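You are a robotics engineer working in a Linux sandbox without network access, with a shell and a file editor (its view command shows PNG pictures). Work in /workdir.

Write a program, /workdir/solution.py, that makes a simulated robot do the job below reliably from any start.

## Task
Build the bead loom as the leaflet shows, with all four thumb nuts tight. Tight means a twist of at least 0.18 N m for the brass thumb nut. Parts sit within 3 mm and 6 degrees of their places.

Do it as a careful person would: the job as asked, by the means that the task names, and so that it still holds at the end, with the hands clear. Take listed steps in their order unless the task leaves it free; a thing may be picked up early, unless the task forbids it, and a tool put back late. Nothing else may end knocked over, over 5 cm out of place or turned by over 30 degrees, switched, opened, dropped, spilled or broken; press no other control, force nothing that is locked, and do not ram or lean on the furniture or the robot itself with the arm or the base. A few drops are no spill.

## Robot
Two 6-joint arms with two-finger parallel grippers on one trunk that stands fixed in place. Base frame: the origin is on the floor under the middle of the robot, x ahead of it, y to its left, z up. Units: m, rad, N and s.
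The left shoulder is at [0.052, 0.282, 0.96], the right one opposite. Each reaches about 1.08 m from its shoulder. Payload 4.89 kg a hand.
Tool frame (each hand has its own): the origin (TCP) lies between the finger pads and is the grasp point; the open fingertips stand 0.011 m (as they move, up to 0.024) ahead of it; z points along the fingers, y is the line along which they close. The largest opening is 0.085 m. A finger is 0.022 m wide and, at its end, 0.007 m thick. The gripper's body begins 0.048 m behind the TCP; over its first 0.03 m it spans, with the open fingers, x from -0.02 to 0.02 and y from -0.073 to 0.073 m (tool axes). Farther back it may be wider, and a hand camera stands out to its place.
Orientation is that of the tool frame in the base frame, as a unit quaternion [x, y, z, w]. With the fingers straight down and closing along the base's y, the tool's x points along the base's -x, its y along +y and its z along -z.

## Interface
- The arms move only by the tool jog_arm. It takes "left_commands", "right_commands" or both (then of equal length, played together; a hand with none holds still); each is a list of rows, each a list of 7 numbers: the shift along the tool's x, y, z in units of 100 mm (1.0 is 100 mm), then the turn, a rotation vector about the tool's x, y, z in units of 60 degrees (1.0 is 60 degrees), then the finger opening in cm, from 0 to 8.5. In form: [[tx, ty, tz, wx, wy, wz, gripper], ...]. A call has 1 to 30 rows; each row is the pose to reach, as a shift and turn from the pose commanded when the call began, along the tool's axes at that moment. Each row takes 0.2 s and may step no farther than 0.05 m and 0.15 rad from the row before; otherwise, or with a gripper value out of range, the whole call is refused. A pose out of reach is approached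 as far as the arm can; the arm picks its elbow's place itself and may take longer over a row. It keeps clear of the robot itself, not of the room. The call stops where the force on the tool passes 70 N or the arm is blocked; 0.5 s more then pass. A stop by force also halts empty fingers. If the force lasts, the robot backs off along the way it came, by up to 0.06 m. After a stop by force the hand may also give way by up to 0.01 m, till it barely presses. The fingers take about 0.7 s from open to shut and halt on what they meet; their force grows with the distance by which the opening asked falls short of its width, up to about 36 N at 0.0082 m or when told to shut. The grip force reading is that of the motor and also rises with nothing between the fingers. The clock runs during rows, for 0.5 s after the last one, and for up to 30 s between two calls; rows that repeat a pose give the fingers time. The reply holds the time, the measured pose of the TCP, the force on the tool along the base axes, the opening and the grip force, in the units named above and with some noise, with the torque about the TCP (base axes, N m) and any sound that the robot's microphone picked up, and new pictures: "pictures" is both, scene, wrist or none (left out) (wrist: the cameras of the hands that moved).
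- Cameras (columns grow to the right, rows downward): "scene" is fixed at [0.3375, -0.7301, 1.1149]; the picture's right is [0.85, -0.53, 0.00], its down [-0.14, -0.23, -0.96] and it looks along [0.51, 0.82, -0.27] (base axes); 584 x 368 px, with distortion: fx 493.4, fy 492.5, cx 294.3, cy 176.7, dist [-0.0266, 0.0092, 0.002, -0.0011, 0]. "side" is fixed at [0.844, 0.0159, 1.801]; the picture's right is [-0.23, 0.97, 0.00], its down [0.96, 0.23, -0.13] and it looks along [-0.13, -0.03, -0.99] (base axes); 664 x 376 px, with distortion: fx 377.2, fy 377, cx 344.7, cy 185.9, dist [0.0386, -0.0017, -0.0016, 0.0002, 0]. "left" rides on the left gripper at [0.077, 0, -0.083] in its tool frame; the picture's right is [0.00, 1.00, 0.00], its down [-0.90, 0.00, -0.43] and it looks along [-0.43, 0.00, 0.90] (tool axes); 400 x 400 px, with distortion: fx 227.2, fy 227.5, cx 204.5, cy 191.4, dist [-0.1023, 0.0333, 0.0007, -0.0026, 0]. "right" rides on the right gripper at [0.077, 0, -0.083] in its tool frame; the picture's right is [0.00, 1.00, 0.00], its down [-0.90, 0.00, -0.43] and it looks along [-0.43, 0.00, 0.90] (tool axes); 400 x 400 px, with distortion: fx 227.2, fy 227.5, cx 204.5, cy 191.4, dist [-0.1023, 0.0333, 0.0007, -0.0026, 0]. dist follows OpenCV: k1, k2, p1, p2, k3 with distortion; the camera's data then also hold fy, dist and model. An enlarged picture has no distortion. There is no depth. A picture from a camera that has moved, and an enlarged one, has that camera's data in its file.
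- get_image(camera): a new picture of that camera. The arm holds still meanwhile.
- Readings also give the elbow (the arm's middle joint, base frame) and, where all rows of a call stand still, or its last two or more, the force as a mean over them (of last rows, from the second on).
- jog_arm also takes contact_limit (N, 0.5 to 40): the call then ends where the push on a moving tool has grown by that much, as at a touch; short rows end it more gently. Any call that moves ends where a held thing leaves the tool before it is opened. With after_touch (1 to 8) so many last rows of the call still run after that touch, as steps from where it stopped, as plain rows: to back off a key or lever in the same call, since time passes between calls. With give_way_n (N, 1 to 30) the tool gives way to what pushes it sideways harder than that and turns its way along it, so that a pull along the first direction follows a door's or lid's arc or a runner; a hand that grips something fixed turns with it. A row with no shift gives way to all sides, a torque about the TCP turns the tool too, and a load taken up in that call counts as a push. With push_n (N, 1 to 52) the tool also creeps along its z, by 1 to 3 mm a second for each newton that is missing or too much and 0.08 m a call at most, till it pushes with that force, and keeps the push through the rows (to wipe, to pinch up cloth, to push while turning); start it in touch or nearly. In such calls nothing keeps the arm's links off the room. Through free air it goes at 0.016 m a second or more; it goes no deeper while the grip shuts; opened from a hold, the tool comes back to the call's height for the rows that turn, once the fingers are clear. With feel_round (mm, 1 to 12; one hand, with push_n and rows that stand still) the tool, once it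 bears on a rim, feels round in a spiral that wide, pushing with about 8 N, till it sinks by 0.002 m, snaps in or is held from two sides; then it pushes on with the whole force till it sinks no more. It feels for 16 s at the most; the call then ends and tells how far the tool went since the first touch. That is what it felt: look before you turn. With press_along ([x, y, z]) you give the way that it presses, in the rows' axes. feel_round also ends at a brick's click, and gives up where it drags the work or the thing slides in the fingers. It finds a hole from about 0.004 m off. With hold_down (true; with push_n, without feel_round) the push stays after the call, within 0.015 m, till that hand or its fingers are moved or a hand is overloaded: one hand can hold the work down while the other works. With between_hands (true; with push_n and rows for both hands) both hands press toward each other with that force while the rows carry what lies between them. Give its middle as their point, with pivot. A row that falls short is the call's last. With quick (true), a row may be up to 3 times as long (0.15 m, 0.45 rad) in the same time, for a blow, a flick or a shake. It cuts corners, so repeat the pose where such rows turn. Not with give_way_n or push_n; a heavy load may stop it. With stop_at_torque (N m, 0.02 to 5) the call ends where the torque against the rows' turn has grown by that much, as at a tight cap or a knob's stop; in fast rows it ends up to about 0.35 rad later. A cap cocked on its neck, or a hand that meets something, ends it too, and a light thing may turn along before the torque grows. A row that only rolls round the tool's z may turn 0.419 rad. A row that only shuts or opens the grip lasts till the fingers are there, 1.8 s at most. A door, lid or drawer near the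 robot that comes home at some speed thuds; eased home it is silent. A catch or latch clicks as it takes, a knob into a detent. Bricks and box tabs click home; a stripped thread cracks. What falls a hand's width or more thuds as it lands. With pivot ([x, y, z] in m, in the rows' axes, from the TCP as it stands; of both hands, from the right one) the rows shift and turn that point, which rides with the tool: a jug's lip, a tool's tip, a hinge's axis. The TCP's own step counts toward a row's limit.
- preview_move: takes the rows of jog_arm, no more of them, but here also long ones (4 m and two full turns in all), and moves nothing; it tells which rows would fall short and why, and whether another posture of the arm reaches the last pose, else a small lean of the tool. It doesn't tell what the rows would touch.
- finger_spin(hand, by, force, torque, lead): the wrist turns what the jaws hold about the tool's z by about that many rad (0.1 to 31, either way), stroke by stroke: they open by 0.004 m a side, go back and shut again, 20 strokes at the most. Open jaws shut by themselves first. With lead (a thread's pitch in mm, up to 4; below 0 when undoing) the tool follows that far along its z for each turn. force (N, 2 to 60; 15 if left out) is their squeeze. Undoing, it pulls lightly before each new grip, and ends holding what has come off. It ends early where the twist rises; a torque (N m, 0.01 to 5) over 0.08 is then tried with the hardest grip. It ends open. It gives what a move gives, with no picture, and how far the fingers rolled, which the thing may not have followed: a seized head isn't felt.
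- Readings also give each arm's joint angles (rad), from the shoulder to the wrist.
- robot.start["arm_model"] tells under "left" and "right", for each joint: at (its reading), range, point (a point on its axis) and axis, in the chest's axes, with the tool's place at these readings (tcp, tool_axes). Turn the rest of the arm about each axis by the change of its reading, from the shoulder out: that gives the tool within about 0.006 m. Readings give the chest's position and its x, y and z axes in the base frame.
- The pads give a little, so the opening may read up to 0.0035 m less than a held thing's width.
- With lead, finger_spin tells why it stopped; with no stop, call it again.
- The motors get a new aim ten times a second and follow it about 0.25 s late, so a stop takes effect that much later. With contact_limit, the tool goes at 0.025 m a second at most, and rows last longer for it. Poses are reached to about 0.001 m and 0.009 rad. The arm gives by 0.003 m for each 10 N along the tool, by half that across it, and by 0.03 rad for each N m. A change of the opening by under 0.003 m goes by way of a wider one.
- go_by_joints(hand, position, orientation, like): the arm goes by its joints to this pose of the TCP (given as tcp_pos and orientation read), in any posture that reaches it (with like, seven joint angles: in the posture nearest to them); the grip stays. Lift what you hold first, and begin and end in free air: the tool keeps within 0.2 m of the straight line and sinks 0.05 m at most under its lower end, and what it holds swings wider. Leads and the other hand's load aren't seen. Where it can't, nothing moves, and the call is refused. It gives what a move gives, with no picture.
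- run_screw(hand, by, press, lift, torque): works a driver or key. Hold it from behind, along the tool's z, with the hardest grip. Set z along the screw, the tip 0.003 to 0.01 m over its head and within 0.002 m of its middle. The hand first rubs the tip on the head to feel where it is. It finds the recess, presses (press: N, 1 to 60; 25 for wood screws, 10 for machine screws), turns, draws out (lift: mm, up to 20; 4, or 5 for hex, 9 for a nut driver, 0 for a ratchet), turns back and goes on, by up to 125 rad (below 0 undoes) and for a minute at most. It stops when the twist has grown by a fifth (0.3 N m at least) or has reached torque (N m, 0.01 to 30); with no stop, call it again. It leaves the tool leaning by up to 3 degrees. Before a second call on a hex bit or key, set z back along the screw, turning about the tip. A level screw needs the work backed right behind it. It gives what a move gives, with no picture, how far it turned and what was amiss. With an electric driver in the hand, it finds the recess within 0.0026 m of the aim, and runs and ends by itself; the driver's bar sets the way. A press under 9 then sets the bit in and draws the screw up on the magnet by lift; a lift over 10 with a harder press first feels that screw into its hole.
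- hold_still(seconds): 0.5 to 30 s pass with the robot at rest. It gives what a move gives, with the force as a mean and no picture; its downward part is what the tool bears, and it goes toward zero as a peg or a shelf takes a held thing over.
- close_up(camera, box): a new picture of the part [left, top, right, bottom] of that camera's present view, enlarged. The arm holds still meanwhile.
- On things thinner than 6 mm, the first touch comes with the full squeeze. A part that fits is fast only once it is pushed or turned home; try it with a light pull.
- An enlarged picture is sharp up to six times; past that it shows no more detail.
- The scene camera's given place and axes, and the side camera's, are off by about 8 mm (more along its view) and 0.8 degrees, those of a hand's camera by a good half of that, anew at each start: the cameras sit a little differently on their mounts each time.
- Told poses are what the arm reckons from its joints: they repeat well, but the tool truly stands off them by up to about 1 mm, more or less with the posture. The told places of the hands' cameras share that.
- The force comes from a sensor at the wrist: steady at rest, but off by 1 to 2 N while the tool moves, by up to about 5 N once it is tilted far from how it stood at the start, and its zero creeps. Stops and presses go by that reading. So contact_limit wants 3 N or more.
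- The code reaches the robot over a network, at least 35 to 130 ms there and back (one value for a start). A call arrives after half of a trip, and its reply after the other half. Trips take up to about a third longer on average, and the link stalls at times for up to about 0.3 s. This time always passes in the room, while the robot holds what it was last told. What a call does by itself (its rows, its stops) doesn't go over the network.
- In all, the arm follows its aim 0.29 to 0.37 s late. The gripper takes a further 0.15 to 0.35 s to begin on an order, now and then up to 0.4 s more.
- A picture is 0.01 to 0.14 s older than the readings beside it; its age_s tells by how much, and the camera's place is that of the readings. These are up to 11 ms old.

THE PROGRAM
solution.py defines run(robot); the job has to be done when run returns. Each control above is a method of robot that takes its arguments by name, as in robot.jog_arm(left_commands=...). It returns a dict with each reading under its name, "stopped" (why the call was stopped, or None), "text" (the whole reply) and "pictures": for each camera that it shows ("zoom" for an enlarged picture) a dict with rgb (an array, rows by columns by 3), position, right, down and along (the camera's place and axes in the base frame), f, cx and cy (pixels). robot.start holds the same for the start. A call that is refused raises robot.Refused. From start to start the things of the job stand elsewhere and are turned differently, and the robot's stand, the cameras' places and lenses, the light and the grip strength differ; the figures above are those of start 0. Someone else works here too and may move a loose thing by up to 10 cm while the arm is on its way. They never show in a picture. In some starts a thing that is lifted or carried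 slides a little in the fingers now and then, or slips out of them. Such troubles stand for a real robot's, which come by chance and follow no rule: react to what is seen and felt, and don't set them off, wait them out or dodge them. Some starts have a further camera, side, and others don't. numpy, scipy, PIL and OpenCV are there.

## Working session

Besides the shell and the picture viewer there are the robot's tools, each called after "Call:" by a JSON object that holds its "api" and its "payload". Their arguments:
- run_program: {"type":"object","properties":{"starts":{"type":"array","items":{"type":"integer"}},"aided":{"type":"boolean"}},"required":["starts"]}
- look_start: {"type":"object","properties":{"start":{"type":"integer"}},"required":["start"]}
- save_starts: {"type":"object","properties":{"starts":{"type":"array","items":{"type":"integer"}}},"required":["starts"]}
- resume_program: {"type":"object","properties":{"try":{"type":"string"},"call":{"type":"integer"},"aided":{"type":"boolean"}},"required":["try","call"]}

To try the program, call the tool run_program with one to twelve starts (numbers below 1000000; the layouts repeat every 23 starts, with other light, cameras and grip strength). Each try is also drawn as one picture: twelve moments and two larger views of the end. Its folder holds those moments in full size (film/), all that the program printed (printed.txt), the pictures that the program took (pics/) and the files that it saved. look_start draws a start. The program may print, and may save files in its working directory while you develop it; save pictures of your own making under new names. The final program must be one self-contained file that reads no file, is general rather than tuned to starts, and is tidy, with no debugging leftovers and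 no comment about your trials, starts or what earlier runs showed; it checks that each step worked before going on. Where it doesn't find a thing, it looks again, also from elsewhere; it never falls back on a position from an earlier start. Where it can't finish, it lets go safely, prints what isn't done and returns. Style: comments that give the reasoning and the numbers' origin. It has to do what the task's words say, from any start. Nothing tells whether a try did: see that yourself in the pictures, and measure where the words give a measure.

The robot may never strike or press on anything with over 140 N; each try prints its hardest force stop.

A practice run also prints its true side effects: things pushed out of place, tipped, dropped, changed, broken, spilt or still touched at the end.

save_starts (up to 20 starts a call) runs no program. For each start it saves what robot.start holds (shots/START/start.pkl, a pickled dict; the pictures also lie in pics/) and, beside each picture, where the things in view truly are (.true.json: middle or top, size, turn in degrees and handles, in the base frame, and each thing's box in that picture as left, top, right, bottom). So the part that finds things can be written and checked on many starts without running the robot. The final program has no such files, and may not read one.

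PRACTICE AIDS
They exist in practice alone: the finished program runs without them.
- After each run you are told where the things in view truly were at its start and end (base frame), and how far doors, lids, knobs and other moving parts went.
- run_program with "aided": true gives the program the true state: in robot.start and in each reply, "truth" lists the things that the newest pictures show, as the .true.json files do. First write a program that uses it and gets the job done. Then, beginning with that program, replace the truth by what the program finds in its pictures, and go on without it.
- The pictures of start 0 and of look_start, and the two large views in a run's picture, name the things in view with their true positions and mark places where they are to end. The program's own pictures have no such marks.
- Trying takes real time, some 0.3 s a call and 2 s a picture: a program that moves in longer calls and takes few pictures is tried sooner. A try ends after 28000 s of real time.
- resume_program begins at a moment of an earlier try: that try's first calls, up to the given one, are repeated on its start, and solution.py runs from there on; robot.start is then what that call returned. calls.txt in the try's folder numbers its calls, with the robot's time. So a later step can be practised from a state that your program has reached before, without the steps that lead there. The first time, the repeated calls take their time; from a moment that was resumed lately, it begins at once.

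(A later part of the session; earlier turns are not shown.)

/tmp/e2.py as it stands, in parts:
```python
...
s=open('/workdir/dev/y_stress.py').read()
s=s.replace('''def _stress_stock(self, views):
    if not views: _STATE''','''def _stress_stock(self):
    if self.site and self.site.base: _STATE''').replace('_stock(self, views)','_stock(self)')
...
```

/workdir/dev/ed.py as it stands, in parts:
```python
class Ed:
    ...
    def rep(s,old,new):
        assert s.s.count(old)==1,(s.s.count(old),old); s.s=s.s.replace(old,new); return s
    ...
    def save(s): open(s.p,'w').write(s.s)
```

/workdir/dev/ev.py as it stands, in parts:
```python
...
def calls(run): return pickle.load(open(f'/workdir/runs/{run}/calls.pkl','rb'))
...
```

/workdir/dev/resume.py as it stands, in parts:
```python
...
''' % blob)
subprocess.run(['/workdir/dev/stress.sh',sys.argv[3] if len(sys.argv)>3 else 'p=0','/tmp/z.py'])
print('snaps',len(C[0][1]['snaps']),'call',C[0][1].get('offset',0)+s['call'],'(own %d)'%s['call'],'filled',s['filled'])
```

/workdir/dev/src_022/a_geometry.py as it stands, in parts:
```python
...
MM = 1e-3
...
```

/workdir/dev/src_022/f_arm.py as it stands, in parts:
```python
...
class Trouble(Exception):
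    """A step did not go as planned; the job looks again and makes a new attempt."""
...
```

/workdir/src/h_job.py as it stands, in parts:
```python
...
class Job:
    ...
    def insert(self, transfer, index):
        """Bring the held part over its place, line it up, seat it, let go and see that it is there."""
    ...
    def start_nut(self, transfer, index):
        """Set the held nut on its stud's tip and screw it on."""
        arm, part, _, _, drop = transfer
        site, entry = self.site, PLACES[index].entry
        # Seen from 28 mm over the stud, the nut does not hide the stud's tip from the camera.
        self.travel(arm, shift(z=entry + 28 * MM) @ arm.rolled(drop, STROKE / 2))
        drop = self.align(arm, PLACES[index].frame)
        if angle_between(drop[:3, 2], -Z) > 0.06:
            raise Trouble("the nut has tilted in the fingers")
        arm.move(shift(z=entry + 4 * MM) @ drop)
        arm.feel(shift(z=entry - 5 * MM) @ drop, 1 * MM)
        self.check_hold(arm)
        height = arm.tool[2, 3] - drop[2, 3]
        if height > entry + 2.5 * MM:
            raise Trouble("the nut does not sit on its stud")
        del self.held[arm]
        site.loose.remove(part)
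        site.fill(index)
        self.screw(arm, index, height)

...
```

```bash
cd /workdir; cat > /tmp/e.py <<'E'
import sys; sys.path.insert(0,'/workdir/dev')
from ed import Ed
Ed('h_job.py').rep('''        if height > entry + 2.5 * MM:
            raise Trouble("the nut does not sit on its stud")
''','''        if not entry - 3.5 * MM < height < entry + 2.5 * MM:  # upside down, it slides on without catching the thread
            raise Trouble("the nut does not sit on its stud's tip")
''').save()
E
python3 /tmp/e.py; cd dev; (timeout 550 python3 dry.py > d3.txt 2>&1 &) ; timeout 550 python3 ev1.py 016 017 018 2>&1 | tail -30 | cut -c1-220; cut -c1-60 d3.txt; grep -c TROUBLE d3.txt; cat resume.py stress.sh y_stress.py x_dev.py brief.sh
```

```text
016_start13 50 dish [-0.95  1.44 -5.22  0.2   0.  ] s=0.82 0.3s
016_start7 28 dish [ 0.61  0.76 -0.32  0.08  0.  ] s=0.56 0.4s
016_start7 38 dish [ 0.06  0.83 -0.32 -0.06  0.  ] s=0.45 0.1s
016_start7 52 dish [-0.27  1.07 -0.32 -0.11  0.  ] s=0.44 0.1s
016_start7 111 side [-41.5    0.38  -4.32   0.15  -9.  ] s=0.15 0.3s
016_start7 113 side [-46.21   0.06  -4.32   0.18  -9.  ] s=0.16 0.4s
016_start7 160 side [  0.74 -43.11  -0.32   0.33   0.  ] s=0.30 0.1s
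016_start7 484 nut [ 0.99 -0.15 -0.13  0.   -6.01] s=0.94 0.4s
016_start9 189 coil bar [ 1.15  0.23  2.44 -2.77 14.01] s=0.74 0.2s
016_start9 226 coil bar [ 3.46 -0.04 -6.91 -1.97  0.  ] s=0.46 0.4s
016_start9 288 coil bar [101.69 -15.33 -54.91  -3.36   0.  ] s=0.04 0.3s
side 14 [0.61 0.4  0.55 0.17 0.   0.85 0.22]
dish 11 [0.64 0.61 0.32 0.2  0.   0.8  0.31]
nut 26 [0.75 0.28 0.55 0.   0.   0.86 0.08]
base 8 [0.39 0.35 0.44 0.19 0.   0.81 0.12]
roller 8 [0.73 0.18 0.44 0.07 0.   0.78 0.17]
coil bar 14 [0.88 0.41 0.78 0.08 0.   0.76 0.19]
rail 6 [0.67 0.57 0.55 0.05 0.   0.91 0.13]
0 [0.81 0.02] 17 3s worst 1 R nut(-41,-73) sp125/62 PARK(-99
1 [0.86 0.03] 16 1s worst 1 L dish(-81,6) sp114/191 PARK(-79
2 [0.63 0.52] 13 1s worst 0 L dish(-74,74) sp105/280 | L sid
3 [0.81 0.02] 15 1s worst 0 L nut(-44,129) sp171/128 PARK(-9
4 [0.81 0.12] 17 2s worst 1 L dish(-64,104) sp214/208 PARK(-
5 [ 0.86 -0.02] 17 2s worst 0 L nut(-42,-71) g0.22 lean0.15 
0
# resume.py RUN SNAPINDEX ["stress settings"]: builds a solution that goes on from a snapshot of a stress run; prints the call number
import sys,pickle,base64,zlib,subprocess
run,k=sys.argv[1],int(sys.argv[2])
C=pickle.load(open(f'/workdir/runs/{run}/calls.pkl','rb'))
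s=C[0][1]['snaps'][k]; start=C[0][1].get('origin',C[0][2]); readings={}
for m,a,r in C[:s['call']+1]:
    if not isinstance(r,str): readings.update({a:b for a,b in r.items() if a not in('pictures','truth','text')})
start=dict(start,pictures={h:start['pictures'][h] for h in('left','right')})
blob=base64.b64encode(zlib.compress(pickle.dumps((start,readings,s,C[0][1].get('offset',0))))).decode()
open('/tmp/z.py','w').write('''

import base64, zlib
_ORIGIN, _READ, _SNAP, _OFF = pickle.loads(zlib.decompress(base64.b64decode("%s")))
_init = Job.__init__
def _resume_init(self, robot):
    start = dict(_ORIGIN, pictures={k: dict(p, rgb=cv2.imdecode(np.frombuffer(p['rgb'], np.uint8), 1)) for k, p in _ORIGIN['pictures'].items()})
    robot.start = start
    robot.calls[0][1].update(origin=_ORIGIN, offset=_OFF + _SNAP['call'])
    robot.calls[0][2].update({k: v for k, v in _READ.items() if k not in robot.calls[0][2]})
    _init(self, robot)
    self.arms[0].readings.update(_READ)
    for arm, a in zip(self.arms, _SNAP['arms']):
        arm.aim, arm.opening, arm.camera.frame, arm.camera.felt = a['aim'], a['opening'], a['cam'], a['felt']
    self.site = Site(Bench(_SNAP['bench']), self.arms)
    self.site.base, self.site.filled, self.tight, self.surveys = Thing(BASE, _SNAP['base']), _SNAP['filled'], _SNAP['tight'], _SNAP['surveys']
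Job.__init__ = _resume_init
''' % blob)
subprocess.run(['/workdir/dev/stress.sh',sys.argv[3] if len(sys.argv)>3 else 'p=0','/tmp/z.py'])
print('snaps',len(C[0][1]['snaps']),'call',C[0][1].get('offset',0)+s['call'],'(own %d)'%s['call'],'filled',s['filled'])
#!/bin/bash
# stress.sh "python dict update"
cd /workdir; sed "s/^#STRESS_SETTINGS/STRESS.update($1)/" dev/y_stress.py > /tmp/y.py; dev/build.sh dev/x_dev.py /tmp/y.py "${@:2}"


# ================= stress mode (development only): the fingers are opened on the way, to practise the recovery
STRESS = dict(p=0.6, where=(0.6, 0.4, 0.0), first=0, most=1, stop=13)
#STRESS_SETTINGS
class _End(BaseException): pass
_drops, _rng = Counter(), [None]
_travel, _stock = Job.travel, Job.take_stock
def _stress_travel(self, arm, goal, opening=None):
    if _rng[0] is None: _rng[0] = np.random.default_rng(int(abs(self.site.bench.frame[:2, 3].sum()) * 1e6) + STRESS.get('seed', 0))
    rng, held, n = _rng[0], self.held.get(arm), len(self.site.filled)
    if n >= STRESS['stop']: raise _End()
    if held is None or held.part.shape is BASE or n < STRESS['first'] or _drops[n] >= STRESS['most'] or rng.random() > STRESS['p']:
        return _travel(self, arm, goal, opening)
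    _drops[n] += 1
    self.make_way(arm)
    up = [*arm.route(arm.aim, self.raised(arm), 0.045), self.raised(arm)]
    over = [*arm.route(self.raised(arm), self.raised(arm, goal), 0.045), self.raised(arm, goal)]
    kind = rng.choice(3, p=STRESS['where'])
    poses = up + over + 3 * over[-1:]
    cut = [len(up) + rng.integers(-1, 2), len(up) + int(len(over) * rng.uniform(0.15, 0.6)), len(up) + int(len(over) * rng.uniform(0.6, 1.15))][kind]
    arm.play(poses[:cut]) if cut > 26 else None
    first = cut if cut > 26 else 0
    rows, start = [], arm.aim
    todo = poses[first:cut + 3] or [arm.aim]
    class _R:  # opens the fingers part-way through one call
        def __getattr__(s, name): return getattr(real, name)
        def jog_arm(s, **k):
            for row in k[arm.name + '_commands'][cut - first:]: row[6] = min(8.5, held.grip.width * 100 + 2.5)
            return real.jog_arm(**k)
    real, arm.robot = arm.robot, _R()
    try: arm.play(todo)
    finally: arm.robot = real
    arm.opening = min(OPEN, held.grip.width + 0.025)
    del self.held[arm]
    _STATE['dropped'] = held.part.shape
    _log('DROP', held.part.shape.name, 'kind', kind, 'at', arm.tool[:3, 3] * 1000, 'on base', apply(inverse(self.site.base.frame), arm.tool[:3, 3]) * 1000)
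    raise Trouble(f'stress drop of the {held.part.shape.name} kind {kind}')
def _snapshot(self):
    s = self.site
    return dict(call=len(_STATE['robot'].calls) - 1, bench=s.bench.frame, base=s.base.frame if s.base else None, filled=s.filled, tight=set(self.tight), surveys=self.surveys,
                arms=[dict(aim=a.aim, opening=a.opening, cam=a.camera.frame, felt=a.camera.felt) for a in self.arms])
def _stress_stock(self):
    if self.site and self.site.base: _STATE['robot'].calls[0][1].setdefault('snaps', []).append(_snapshot(self))
    n0 = len(_STATE['robot'].calls)
    _stock(self)
    site, seen = self.site, {}
    for m, a, r in _STATE['robot'].calls[n0:][-24:]:
        if not isinstance(r, str) and r.get('pictures'):
            for t in r.get('truth') or []: seen[t['name'], tuple(t['centre'])] = t
    known = [*site.loose, *(Thing(PLACES[i].shape, site.slot(i)) for i in site.filled)]
    for t in seen.values():
        name = t['name'].split()[-1]
        if name in ('board', 'base', 'leaflet'): continue
        d = min([np.linalg.norm(k.position - t['centre']) for k in known if k.shape.name.split()[-1] == name], default=9)
        if d > 5.5 * MM or (t['tilt'] > 5 and name not in ('roller', 'bar')):
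            _log('TRUTH', 'MISSED' if d > 5.5 * MM else 'ok', t['name'], np.array(t['centre']) * 1000, 'on base', apply(inverse(site.base.frame), t['centre']) * 1000, t['yaw'], t['tilt'], t['foot_top_z'], 'd %.1f' % (d * 1000))
    if len(site.loose) + len(site.filled) < len(PLACES):
        _log('LOST', len(site.loose), len(site.filled))
        for arm, sign in zip(self.arms, (1, -1)):
            self.make_way(arm)
            for yaw, slant, along in ((0, 0.3, 0), (0.9 * sign, 0.45, 0.05 * sign), (-0.9 * sign, 0.45, 0.05 * sign), (0, 0.7, 0.08 * sign)):
                tool = arm.viewpoint(site.base.position + along * Y + 0.04 * Z, 0.26, heading(site.bench.frame[:, 0]) + yaw, slant)
                if tool is not None:
                    arm.move(self.raised(arm), tool); arm.look()
        raise _End()
Job.travel, Job.take_stock = _stress_travel, _stress_stock


# ================= development wrapper (not part of the final program)
import pickle, traceback, time, functools
np.set_printoptions(precision=1, suppress=True, linewidth=200)
_LOG, _DEPTH, _STATE = [], [0], {}
def _log(*a): _LOG.append('  ' * _DEPTH[0] + ' '.join(map(str, a)))
def _pack(r):
    r = dict(r)
    if r.get('pictures'):
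        r['pictures'] = {k: dict(p, rgb=cv2.imencode('.png', np.ascontiguousarray(p['rgb']))[1].tobytes()) for k, p in r['pictures'].items()}
    return r
class _Proxy:
    def __init__(s, robot):
        s._r, s.start, s.Refused, s.calls, s.last = robot, robot.start, robot.Refused, [('start', {}, _pack(robot.start))], dict(robot.start)
    def __getattr__(s, name):
        f = getattr(s._r, name)
        def g(**k):
            try: r = f(**k)
            except s.Refused as e:
                s.calls.append((name, k, str(e))); _log('REFUSED', name, e); raise
            s.calls.append((name, k, _pack(r))); s.last.update(r)
            n = len(s.calls) - 1
            if name == 'jog_arm':
                for h in ('left', 'right'):
                    if h + '_commands' in k:
                        o = {a: b for a, b in k.items() if 'commands' not in a and a != 'press_along'}
                        _log(f"#{n} t={r['t']} {h[0].upper()} {len(k[h + '_commands'])}rows", o or '', np.array(r[h + '_tcp_pos']) * 1000, 'F', np.array(r[h + '_contact_force']),
                             'Tz %.3f' % r[h + '_torque'][2], 'w %.1f' % (r[h + '_grip_width'] * 1000), 'j %.2f' % r[h + '_joint angles'][-1],
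                             ('STOP ' + r['stopped'][:70]) if r['stopped'] else '', *[f'SOUND {v}' for a, v in r.items() if 'sound' in a and v])
            else: _log(f"#{n} t={r.get('t')}", name, k)
            return r
        return g
def _near(name, p):
    T = [t for t in _STATE['robot'].last.get('truth') or [] if name.split()[-1] in t['name'].split()[-1]]
    if not T: return ''
    t = min(T, key=lambda t: np.linalg.norm(np.array(t['centre']) - p))
    c = np.array(t['centre']) - (0.042 * Z if name == 'base' else 0)
    return f"err {(p - c) * 1000} true yaw {t['yaw']} tilt {t['tilt']}"
def _show(v):
    if isinstance(v, Thing):
        return f"{v.shape.name}@{v.position * 1000} yaw {np.degrees(heading(v.frame[:3, 0])):.1f} tilt {np.degrees(tilt(v.frame)):.1f} s={v.support:.2f} " + _near(v.shape.name, v.position)
    if isinstance(v, Transfer): return f"[{v.arm.name} {_show(v.part)} cost {v.grip.cost:.2f} lean {angle_between(v.pick[:3, 2], -Z):.2f}]"
    if isinstance(v, (Arm, Shape)): return v.name
    if isinstance(v, np.ndarray) and v.shape == (4, 4): return f"T{v[:3, 3] * 1000}/{np.degrees(heading(v[:3, 0])):.1f}/{np.degrees(min(tilt(v), np.pi - tilt(v))):.1f}"
    if isinstance(v, (float, np.floating)): return f"{v:.4f}"
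    if isinstance(v, (list, tuple, View)): return '.'
    return str(v)
def _trace(cls, names):
    for name in names.split():
        if not hasattr(cls, name): continue
        def wrap(f, name=name):
            @functools.wraps(f)
            def g(self, *a, **k):
                _log('>', name, *map(_show, a)); n = len(_LOG); _DEPTH[0] += 1; t0 = time.process_time()
                try: r = f(self, *a, **k)
                except Trouble as e:
                    _log('!!', e); raise
                finally: _DEPTH[0] -= 1
                extra = _show(self.site.base) if name == 'refit_loom' else _near(a[1].shape.name, r[:3, 3]) if name == 'sight' else ''
                if r is not None and not isinstance(r, list):
                    if len(_LOG) == n: _LOG[-1] += f' = {_show(r)} {extra}'
                    else: _log('<', name, '=', _show(r), extra)
                if name == 'take_stock':
                    for p in self.site.loose: _log('   ', _show(p))
                return r
            return g
        setattr(cls, name, wrap(getattr(cls, name)))
_trace(Job, 'find_bench survey take_stock refit_loom sits_in fetch take sight see_held set_down relocate stand_up put_aside align wiggle seat insert start_nut resume_nut nut_height screw move_base free_hands nudge clear_away find_parts')
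_trace(Bench, 'rummage')
_run = run
def run(robot):
    _STATE['robot'] = proxy = _Proxy(robot)
    t0 = time.process_time()
    try: _run(proxy)
    except Exception:
        _log(traceback.format_exc()); print(traceback.format_exc()[-900:])
    except BaseException as e:
        print('END', type(e).__name__)
    finally:
        print('t', proxy.last['t'], 'calls', len(proxy.calls), 'cpu %.0f' % (time.process_time() - t0))
        open(_STATE.get('log', 'log.txt'), 'w').write('\n'.join(_LOG) + '\n')
        if 'log' not in _STATE: pickle.dump(proxy.calls, open('calls.pkl', 'wb'))
#!/bin/bash
# brief.sh RUN: the main lines of a log
grep -E "^(> |DROP|LOST|TRUTH| *!!| *DROP| *> (relocate|nudge|rummage|put_aside|stand_up|flip)| *< rummage|Traceback|\w*Error)" /workdir/runs/$1/log.txt | grep -v "> free_hands\|^> take_stock" | sed -E 's/ +/ /g; s/ true yaw / ty /' | cut -c1-${2:-170}
```

```bash
cd /workdir; sleep 20; cut -c1-40 dev/d3.txt | tr '\n' ';'; grep -c TROUBLE dev/d3.txt; for s in 18 14 15 16; do echo == $s; python3 - <<E
import pickle
C=pickle.load(open('/workdir/runs/023_start$s/calls.pkl','rb'))
print([(i,s['call'],len(s['filled']),len(s['tight'])) for i,s in enumerate(C[0][1]['snaps'])])
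E
dev/brief.sh 023_start$s 130 | grep -E "DROP|TRUTH|LOST" | head -24; done
```

```text
0 [0.81 0.02] 17 3s worst 1 R nut(-41,-7;1 [0.86 0.03] 16 1s worst 1 L dish(-81,6;2 [0.63 0.52] 13 1s worst 0 L dish(-74,7;3 [0.81 0.02] 15 1s worst 0 L nut(-44,12;4 [0.81 0.12] 17 2s worst 1 L dish(-64,1;5 [ 0.86 -0.02] 17 2s worst 0 L nut(-42,;6 [0.81 0.07] 16 1s worst 0 L dish(-59,7;7 [0.86 0.02] 17 2s worst 0 L dish(-68,9;8 [0.81 0.07] 15 1s worst 0 L dish(-59,8;9 [0.86 0.07] 17 1s worst 0 L dish(-126,;10 [ 0.86 -0.02] 17 2s worst 0 L dish(-4;11 [0.86 0.07] 18 2s worst 0 L dish(-112;12 [0.86 0.02] 18 2s worst 0 L dish(-53,;13 [0.86 0.12] 18 2s worst 0 L dish(-74,;14 [0.81 0.12] 18 1s worst 0 R dish(-84,;15 [ 0.81 -0.02] 16 1s worst 1 L dish(-7;16 [ 0.81 -0.02] 16 1s worst 0 R nut(-54;17 [0.81 0.07] 16 1s worst 1 L nut(-20,8;18 [0.81 0.02] 16 1s worst 0 R dish(-107;19 [ 0.81 -0.02] 16 1s worst 0 L dish(-8;0
== 18
[(0, 162, 7, 0), (1, 192, 7, 0), (2, 236, 8, 0), (3, 266, 8, 0), (4, 355, 9, 0), (5, 387, 9, 0), (6, 449, 10, 1), (7, 480, 10, 1), (8, 559, 11, 2), (9, 589, 11, 2), (10, 649, 12, 3), (11, 680, 12, 3), (12, 747, 13, 3)]
TRUTH ok brass thumb nut [636. 201. 751.] on base [176.4 238.9 0.9] -82.0 47 [0.734, 0.767] d 0.4
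 DROP rail kind 0 at [ 812. -191. 872.3] on base [-207.6 -8.4 122.2]
TRUTH ok brass thumb nut [636. 201. 751.] on base [184.6 167.7 0.9] -82.0 47 [0.734, 0.767] d 0.5
 DROP rail kind 0 at [ 805.3 -178.8 873.5] on base [-195.3 -1.4 123.4]
TRUTH ok brass thumb nut [636. 201. 751.] on base [184.8 167.6 0.9] -82.0 47 [0.734, 0.767] d 0.6
 DROP rail kind 1 at [774.8 -24.3 871.1] on base [-40.7 29.4 121. ]
TRUTH ok loom cap rail [779. -60. 824.] on base [-76.6 25.4 73.9] 56.0 6 [0.811, 0.837] d 0.8
TRUTH ok brass thumb nut [636. 201. 750.] on base [184.7 167.8 -0.1] -82.0 47 [0.734, 0.767] d 0.9
 DROP rail kind 2 at [763.6 4.5 872.8] on base [-12.1 40.7 122.7]
TRUTH ok loom cap rail [768. 0. 834.] on base [-16.5 36.2 83.9] 82.0 7 [0.814, 0.854] d 0.6
TRUTH ok brass thumb nut [636. 201. 750.] on base [184.7 167.9 -0.1] -82.0 46 [0.734, 0.767] d 0.8
 DROP nut kind 1 at [ 798.6 -195. 880.6] on base [-211.5 6.9 130.5]
TRUTH ok brass thumb nut [636. 201. 750.] on base [185.4 167.5 -0.1] -82.0 46 [0.734, 0.767] d 1.6
 DROP nut kind 2 at [844.7 -33.3 889.9] on base [-49.9 -40.2 139.8]
TRUTH MISSED brass thumb nut [844. -33. 839.] on base [-49.6 -39.7 88.9] 47.0 0 [0.832, 0.846] d 5.9
TRUTH ok brass thumb nut [636. 201. 750.] on base [185.1 167.6 -0.1] -82.0 46 [0.734, 0.767] d 0.5
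 DROP nut kind 1 at [765.2 69.7 884.3] on base [ 53.5 39.9 134.2]
TRUTH ok brass thumb nut [705. 74. 757.] on base [58.3 99.6 6.9] -117.0 180 [0.75, 0.764] d 1.8
TRUTH ok brass thumb nut [636. 201. 750.] on base [185.7 168. -0.1] -81.0 46 [0.734, 0.767] d 1.0
 DROP nut kind 0 at [718.9 73.5 878.2] on base [ 57.8 85.7 128.1]
TRUTH ok brass thumb nut [716. 75. 757.] on base [59.4 88.4 6.9] -108.0 180 [0.75, 0.764] d 1.6
TRUTH ok brass thumb nut [636. 201. 750.] on base [185.8 167.8 -0.1] -81.0 46 [0.734, 0.767] d 1.3
 DROP nut kind 2 at [673.2 204.3 875.9] on base [188.4 133.4 125.8]
TRUTH ok brass thumb nut [716. 74. 757.] on base [58.3 90.1 6.9] -108.0 180 [0.75, 0.764] d 0.6
== 14
[(0, 42, 0, 0), (1, 200, 7, 0), (2, 230, 7, 0), (3, 260, 8, 0), (4, 290, 8, 0), (5, 320, 9, 0), (6, 351, 9, 0), (7, 417, 10, 1), (8, 459, 10, 1), (9, 489, 10, 1), (10, 572, 11, 2), (11, 617, 11, 2), (12, 645, 11, 2)]
TRUTH ok brass thumb nut [635. 108. 749.] on base [-17.3 240.2 -1.5] 60.0 23 [0.736, 0.763] d 0.8
TRUTH ok brass thumb nut [635. 108. 749.] on base [-18.3 240.1 -1.5] 60.0 23 [0.736, 0.763] d 0.9
 DROP rail kind 0 at [806.8 -79.5 873. ] on base [-183.2 -50.1 122.5]
TRUTH ok brass thumb nut [635. 108. 749.] on base [ 6.7 118.5 -1.5] 60.0 22 [0.736, 0.763] d 0.8
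 DROP rail kind 2 at [793.6 78.2 873.1] on base [-25.3 -39.7 122.6]
TRUTH ok brass thumb nut [635. 108. 749.] on base [ 6.4 118.6 -1.5] 60.0 22 [0.736, 0.763] d 0.4
 DROP rail kind 2 at [713.6 127.7 873.4] on base [ 25.1 39.8 122.9]
TRUTH ok loom cap rail [721. 88. 834.] on base [-14.6 32.7 83.5] 85.0 7 [0.814, 0.854] d 0.6
TRUTH ok brass thumb nut [635. 108. 749.] on base [ 6.6 118.4 -1.5] 60.0 22 [0.736, 0.763] d 0.5
 DROP rail kind 2 at [714.1 102.3 888.9] on base [ -0.2 39.4 138.4]
TRUTH ok brass thumb nut [635. 108. 749.] on base [ 6.9 118.3 -1.5] 60.0 22 [0.736, 0.763] d 0.7
 DROP nut kind 0 at [ 847.4 -258.6 876.9] on base [-363.1 -88. 126.4]
TRUTH ok brass thumb nut [635. 108. 749.] on base [ 7.1 118.4 -1.5] 60.0 22 [0.736, 0.763] d 0.6
TRUTH ok brass thumb nut [ 850. -253. 747.] on base [-357.6 -90.3 -3.5] 95.0 180 [0.74, 0.754] d 4.2
 DROP nut kind 0 at [683.7 164.3 877.3] on base [ 62.5 68.7 126.8]
TRUTH ok brass thumb nut [635. 108. 749.] on base [ 6.6 118.7 -1.5] 60.0 22 [0.736, 0.763] d 0.6
TRUTH ok brass thumb nut [ 850. -253. 747.] on base [-357.7 -90.7 -3.5] 95.0 180 [0.74, 0.754] d 4.9
 DROP nut kind 0 at [ 782.4 -212.7 876.7] on base [-316.7 -22.1 126.2]
TRUTH ok brass thumb nut [635. 107. 749.] on base [ 6.1 118.9 -1.5] 60.0 22 [0.736, 0.763] d 0.7
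TRUTH ok brass thumb nut [ 850. -253. 747.] on base [-357.9 -89.1 -3.5] 95.0 180 [0.74, 0.754] d 5.2
TRUTH ok brass thumb nut [634. 111. 749.] on base [ 10.3 120. -1.5] 71.0 20 [0.736, 0.761] d 0.4
TRUTH ok brass thumb nut [ 850. -253. 747.] on base [-357.8 -88.9 -3.5] 95.0 180 [0.74, 0.754] d 4.0
 DROP nut kind 0 at [ 783.1 -241.5 876. ] on base [-345. -22.3 125.5]
TRUTH ok brass thumb nut [634. 111. 749.] on base [ 10.2 120. -1.5] 71.0 20 [0.736, 0.761] d 0.8
== 15
[(0, 163, 7, 0), (1, 193, 7, 0), (2, 283, 8, 0), (3, 315, 8, 0)]
TRUTH ok brass thumb nut [ 637. -261. 751.] on base [-236.5 237.8 0.7] 84.0 52 [0.734, 0.768] d 1.0
 DROP rail kind 0 at [ 816.2 -222.3 872.7] on base [-202. -14.6 122.4]
TRUTH ok brass thumb nut [ 637. -261. 751.] on base [-244.3 162.9 0.7] 83.0 51 [0.734, 0.768] d 0.7
 DROP rail kind 2 at [841. -54.8 873.8] on base [-34. -36.9 123.5]
TRUTH ok loom cap rail [830. -51. 825.] on base [-30.4 -25.8 74.7] 72.0 90 [0.817, 0.834] d 1.5
TRUTH ok brass thumb nut [ 637. -261. 751.] on base [-244.3 162.9 0.7] 83.0 51 [0.734, 0.768] d 0.6
 DROP rail kind 0 at [720.4 144.2 878.8] on base [163.4 86.5 128.5]
TRUTH MISSED loom cap rail [721. 117. 758.] on base [135.5 86. 7.7] 90.0 90 [0.75, 0.766] d 71.3
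TRUTH ok brass thumb nut [ 637. -261. 751.] on base [-244. 163.1 0.7] 82.0 51 [0.734, 0.768] d 0.7
 DROP rail kind 0 at [729.4 175.2 879. ] on base [193.8 78.7 128.7]
TRUTH ok loom cap rail [725. 118. 758.] on base [136.4 82.6 7.7] 90.0 90 [0.75, 0.766] d 1.2
TRUTH ok brass thumb nut [ 636. -261. 751.] on base [-244.3 164.1 0.7] 82.0 51 [0.734, 0.768] d 1.1
== 16
[(0, 161, 7, 0), (1, 205, 8, 0), (2, 235, 8, 0)]
TRUTH ok brass thumb nut [632. 20. 749.] on base [ 45.5 243.2 -1.3] 67.0 16 [0.737, 0.76] d 0.9
 DROP rail kind 0 at [ 818.9 -204.8 872.5] on base [-184.7 -18.9 122.2]
TRUTH ok loom cap rail [ 815. -238. 768.] on base [-217.7 -16.2 17.7] 10.0 13 [0.757, 0.779] d 0.5
TRUTH ok brass thumb nut [632. 20. 749.] on base [ 36.5 172. -1.3] 67.0 16 [0.737, 0.76] d 1.3
 DROP rail kind 0 at [ 802.5 -180.9 871.8] on base [-161.6 -1.9 121.5]
TRUTH ok brass thumb nut [632. 20. 749.] on base [ 36.4 172.2 -1.3] 67.0 16 [0.737, 0.76] d 0.6
 DROP rail kind 1 at [ 786.4 -111.5 873.1] on base [-91.9 15.1 122.8]
TRUTH MISSED loom cap rail [ 784. -151. 805.] on base [-131.4 16.9 54.7] 39.0 27 [0.75, 0.86] d 144.2
TRUTH ok brass thumb nut [632. 20. 749.] on base [ 36.8 172. -1.3] 67.0 16 [0.737, 0.76] d 0.8
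LOST 4 8
```

```bash
cd /workdir; python3 dev/resume.py 023_start14 12 "p=0, stop=14"
```

```text
snaps 13 call 645 (own 645) filled (0, 1, 2, 3, 4, 5, 6, 7, 8, 9, 10)
```

Call:
{"api": "resume_program", "payload": {"try": "023_start14", "call": 645, "aided": true}}

```text
start 14: the program ran to its end; ended at 1687 s after 149 calls; force stops 0; side effects: none; picture: runs/024_start14/film.png
truly, at the start (base frame, m): bead loom base middle [0.875, 0.125, 0.792], turned -90.0 degrees; teal bead dish middle [0.726, 0.016, 0.759], turned -132.0 degrees; notched loom side middle [0.81, 0.315, 0.775], turned 0.0 degrees; loom cap rail middle [0.81, -0.065, 0.762], turned 0.0 degrees; warp roller middle [0.885, 0.434, 0.766], turned -90.0 degrees; coil bar middle [0.885, -0.181, 0.766], turned -90.0 degrees; notched loom side middle [0.81, 0.37, 0.775], turned 0.0 degrees; loom cap rail middle [0.81, -0.115, 0.762], turned 0.0 degrees; warp roller middle [0.75, 0.434, 0.766], turned -90.0 degrees; coil bar middle [0.75, -0.181, 0.766], turned -90.0 degrees; brass thumb nut middle [0.635, 0.108, 0.749], turned 60.0 degrees; brass thumb nut middle [0.711, 0.109, 0.757], turned -62.0 degrees; brass thumb nut middle [0.792, -0.267, 0.747], turned 107.0 degrees; brass thumb nut middle [0.678, 0.254, 0.757], turned -179.0 degrees; blue bead board middle [0.81, 0.125, 0.753], turned -90.0 degrees
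truly, at the end (base frame, m): bead loom base middle [0.754, 0.103, 0.792], turned -89.0 degrees; teal bead dish middle [0.754, 0.102, 0.776], turned -89.0 degrees; notched loom side middle [0.795, 0.104, 0.792], turned -89.0 degrees; loom cap rail middle [0.715, 0.103, 0.821], turned 91.0 degrees; warp roller middle [0.756, -0.009, 0.791], turned -89.0 degrees; coil bar middle [0.754, 0.183, 0.811], turned -89.0 degrees; notched loom side middle [0.715, 0.103, 0.792], turned -89.0 degrees; loom cap rail middle [0.794, 0.104, 0.821], turned 91.0 degrees; warp roller middle [0.753, 0.215, 0.791], turned -89.0 degrees; coil bar middle [0.755, 0.024, 0.811], turned -89.0 degrees; brass thumb nut middle [0.793, 0.154, 0.833], turned -160.0 degrees; brass thumb nut middle [0.861, -0.253, 0.747], turned 90.0 degrees; brass thumb nut middle [0.76, -0.276, 0.747], turned 69.0 degrees; brass thumb nut middle [0.795, 0.054, 0.833], turned -36.0 degrees; blue bead board middle [0.81, 0.125, 0.753], turned -90.0 degrees
Trouble: the fingers did not close squarely on the nut.
Trouble: the right arm was stopped (stopped in row 3 (right hand): the held thing left the tool; the commanded pose is now the measured one).
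Trouble: the fingers did not close squarely on the nut.
Trouble: the right arm did not arrive.
Trouble: the right arm did not arrive.
Trouble: the right arm did not arrive.
Trouble: the right arm did not arrive.
Trouble: the right arm did not arrive.
Trouble: the right arm did not arrive.
Trouble: the right arm did not arrive.
Trouble: the right arm did not arrive.
Trouble: the right arm did not arrive.
Not done: nut not fitted, nut not fitted.
t 1687.0 calls 150 cpu 78
```

```bash
cd /workdir; grep -v "get_image\|> survey" runs/024_start14/log.txt | awk '/> survey/{next} {print}' | grep -vE "^    #.* [LR] [0-9]+rows" | cut -c1-200 | head -90
```

```text
> free_hands
  #1 t=1359.9 R 2rows  [ 814.4 -279.2  894.6] F [-0.1 -1.   2. ] Tz 0.010 w 0.0 j -0.68 
  #2 t=1363.2 R 13rows  [ 459.6 -419.3 1009.2] F [ 0.9 -1.1  1.9] Tz 0.010 w 0.0 j -0.34 
> take_stock
  > find_parts .
    > sits_in 11 . = 0.0286 
    > sits_in 12 . = 0.0207 
    > rummage nut . . = nut@[ 854.8 -253.   747.5] yaw 5.9 tilt 180.0 s=0.87 err [-0.2  1.   0.5] true yaw 92.0 tilt 180 
  < find_parts = True 
    nut@[ 829.  -246.7  749.1] yaw -9.8 tilt 15.3 s=0.82 err [-1.   2.3 -1.9] true yaw 93.0 tilt 154
    nut@[ 854.8 -253.   747.5] yaw 5.9 tilt 180.0 s=0.87 err [-0.2  1.   0.5] true yaw 92.0 tilt 180
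TRUTH ok brass thumb nut [ 855. -254.  747.] on base [-358.9  -94.3   -3.5] 92.0 180 [0.74, 0.754] d 1.2
TRUTH ok brass thumb nut [ 830. -249.  751.] on base [-353.5  -69.4    0.5] 93.0 154 [0.738, 0.765] d 3.1
> relocate [right nut@[ 829.  -246.7  749.1] yaw -9.8 tilt 15.3 s=0.82 err [-1.   2.3 -1.9] true yaw 93.0 tilt 154 cost 0.40 lean 0.27]
  > fetch [right nut@[ 829.  -246.7  749.1] yaw -9.8 tilt 15.3 s=0.82 err [-1.   2.3 -1.9] true yaw 93.0 tilt 154 cost 0.40 lean 0.27]
    > sight right nut@[ 829.  -246.7  749.1] yaw -9.8 tilt 15.3 s=0.82 err [-1.   2.3 -1.9] true yaw 93.0 tilt 154
      #25 t=None close_up {'camera': 'right', 'box': [133, 146, 249, 262]}
    < sight = T[ 829.8 -248.9  751.9]/163.5/24.2 err [-0.2  0.1  0.9] true yaw 93.0 tilt 154
  < fetch = False 
> clear_away . no nut was found that can be taken
  > relocate [right nut@[ 829.8 -248.9  751.9] yaw 163.5 tilt 155.8 s=0.82 err [-0.2  0.1  0.9] true yaw 93.0 tilt 154 cost 0.30 lean 0.42]
    > fetch [right nut@[ 829.8 -248.9  751.9] yaw 163.5 tilt 155.8 s=0.82 err [-0.2  0.1  0.9] true yaw 93.0 tilt 154 cost 0.30 lean 0.42]
      #26 t=1432.1 R 12rows  [ 823.8 -270.7  802.9] F [ 0.9 -0.6  1.2] Tz 0.060 w 31.2 j 0.19 
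      > sight right nut@[ 829.8 -248.9  751.9] yaw 163.5 tilt 155.8 s=0.82 err [-0.2  0.1  0.9] true yaw 93.0 tilt 154
        #27 t=None close_up {'camera': 'right', 'box': [134, 145, 248, 259]}
      < sight = T[ 830.5 -249.2  755.1]/86.7/62.9 err [ 0.5 -0.2  4.1] true yaw 93.0 tilt 154
    < fetch = False 
> relocate [right nut@[ 830.5 -249.2  755.1] yaw 86.7 tilt 117.1 s=0.82 err [ 0.5 -0.2  4.1] true yaw 93.0 tilt 154 cost 1.42 lean 0.28]
  > fetch [right nut@[ 830.5 -249.2  755.1] yaw 86.7 tilt 117.1 s=0.82 err [ 0.5 -0.2  4.1] true yaw 93.0 tilt 154 cost 1.42 lean 0.28]
    > sight right nut@[ 830.5 -249.2  755.1] yaw 86.7 tilt 117.1 s=0.82 err [ 0.5 -0.2  4.1] true yaw 93.0 tilt 154
      #29 t=None close_up {'camera': 'right', 'box': [135, 151, 247, 262]}
    < sight = T[ 826.7 -248.1  754.8]/99.7/50.5 err [-3.3  0.9  3.8] true yaw 93.0 tilt 154
    > take [right nut@[ 826.7 -248.1  754.8] yaw 99.7 tilt 129.5 s=0.82 err [-3.3  0.9  3.8] true yaw 93.0 tilt 154 cost 1.42 lean 0.28] T[ 817.2 -251.3  775.1]/167.6/16.2
      #31 t=1439.7 R 6rows {'contact_limit': 4} [ 816.9 -251.4  775.3] F [-0.1 -1.3  1.1] Tz 0.040 w 42.4 j 0.20 
      #32 t=1441.3 R 1rows  [ 818.  -251.8  776.8] F [-0.5 -3.1  4.9] Tz 0.040 w 0.0 j 0.20 
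      #33 t=1442.8 R 1rows  [ 817.9 -251.6  777.2] F [ 2.  -1.6  5.9] Tz 0.090 w 43.7 j 0.20 
      !! the fingers did not close squarely on the nut
    !! the fingers did not close squarely on the nut
  !! the fingers did not close squarely on the nut
> free_hands
  #34 t=1444.8 R 6rows  [ 812.5 -256.5  876.5] F [ 0.3 -1.1  2. ] Tz 0.040 w 42.4 j 0.20 
  #35 t=1448.1 R 13rows  [ 460.3 -420.7 1010. ] F [ 1.2 -1.6  2. ] Tz -0.010 w 42.4 j -0.34 
> take_stock
  > find_parts .
    > sits_in 11 . = 0.0176 
    > sits_in 12 . = 0.0000 
  < find_parts = True 
    nut@[ 828.  -259.9  747.5] yaw 6.3 tilt 0.0 s=0.70 
    nut@[ 854.8 -252.9  747.5] yaw 1.1 tilt 0.0 s=0.69 
> clear_away . no nut was found that can be taken
  > nudge [right nut@[ 828.  -259.9  747.5] yaw 6.3 tilt 0.0 s=0.70  cost 0.00 lean 0.00]
    > sight right nut@[ 828.  -259.9  747.5] yaw 6.3 tilt 0.0 s=0.70 
      #58 t=None close_up {'camera': 'right', 'box': [131, 147, 249, 265]}
    < sight = T[ 830.1 -263.4  747.5]/-2.3/0.0 
> relocate [right nut@[ 830.1 -263.4  747.5] yaw -2.3 tilt 180.0 s=0.70  cost 2.22 lean 0.92]
  > fetch [right nut@[ 830.1 -263.4  747.5] yaw -2.3 tilt 180.0 s=0.70  cost 2.22 lean 0.92]
    > sight right nut@[ 830.1 -263.4  747.5] yaw -2.3 tilt 180.0 s=0.70 
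      #61 t=None close_up {'camera': 'right', 'box': [131, 158, 249, 276]}
    < sight = T[ 829.3 -265.2  752.3]/-174.7/3.6 
    > take [right nut@[ 829.3 -265.2  752.3] yaw -174.7 tilt 176.4 s=0.70  cost 2.22 lean 0.92] T[ 818.9 -276.   769.2]/38.7/54.9
      #63 t=1507.7 R 3rows {'contact_limit': 4} [ 819.3 -275.8  769. ] F [0.5 0.  1.4] Tz 0.020 w 42.4 j 2.48 
      #64 t=1509.2 R 1rows  [ 819.2 -276.   769.5] F [ 0.8 -0.2  3.1] Tz 0.060 w 23.2 j 2.48 
    !! the right arm was stopped (stopped in row 3 (right hand): the held thing left the tool; the commanded pose is now the measured one)
  !! the right arm was stopped (stopped in row 3 (right hand): the held thing left the tool; the commanded pose is now the measured one)
> free_hands
  #66 t=1511.4 R 1rows  [ 818.7 -275.8  778.3] F [ 1.  -1.2  0.9] Tz 0.180 w 0.0 j 2.48 
  #67 t=1513.4 R 6rows  [ 804.2 -290.5  870.6] F [ 0.9 -0.7  0.7] Tz 0.100 w 0.0 j 2.44 
  #68 t=1520.2 R 30rows  [ 468.1 -416.6 1005.3] F [ 1.  -0.8  2.4] Tz 0.010 w 0.0 j -0.27 
  #69 t=1521.3 R 2rows  [ 460.6 -419.8 1009.5] F [ 0.1 -2.   1.3] Tz 0.020 w 0.0 j -0.34 
> take_stock
  > find_parts .
    > sits_in 11 . = 0.0284 
    > sits_in 12 . = 0.0160 
  < find_parts = True 
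    nut@[ 831.  -258.6  747.5] yaw 4.2 tilt 0.0 s=0.84 
    nut@[ 857.  -250.7  747.5] yaw -0.7 tilt 0.0 s=0.80 
> clear_away . no nut was found that can be taken
  > nudge [right nut@[ 831.  -258.6  747.5] yaw 4.2 tilt 0.0 s=0.84  cost 0.00 lean 0.00]
    > sight right nut@[ 831.  -258.6  747.5] yaw 4.2 tilt 0.0 s=0.84 
      #92 t=None close_up {'camera': 'right', 'box': [132, 146, 249, 264]}
    < sight = T[ 833.  -259.8  747.5]/-5.1/0.0 
> relocate [right nut@[ 833.  -259.8  747.5] yaw -5.1 tilt 180.0 s=0.84  cost 2.52 lean 0.92]
  > fetch [right nut@[ 833.  -259.8  747.5] yaw -5.1 tilt 180.0 s=0.84  cost 2.52 lean 0.92]
    > sight right nut@[ 833.  -259.8  747.5] yaw -5.1 tilt 180.0 s=0.84 
      #95 t=None close_up {'camera': 'right', 'box': [132, 156, 250, 274]}
    < sight = T[ 832.4 -261.5  749.9]/-170.3/3.2 
    > take [right nut@[ 832.4 -261.5  749.9] yaw -170.3 tilt 176.8 s=0.84  cost 2.52 lean 0.92] T[ 821.6 -271.6  767. ]/36.1/54.4
      #97 t=1581.3 R 3rows {'contact_limit': 4} [ 821.7 -272.   767.2] F [ 0.5 -0.9  0.5] Tz 0.090 w 34.8 j 2.54 
      #98 t=1582.6 R 1rows  [ 821.4 -271.9  768.1] F [0.4 0.2 3.1] Tz 0.040 w 22.8 j 2.54 
      #99 t=1584.0 R 1rows  [ 821.7 -271.   767.2] F [0.3 0.2 0.6] Tz -0.010 w 35.5 j 2.54 
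```

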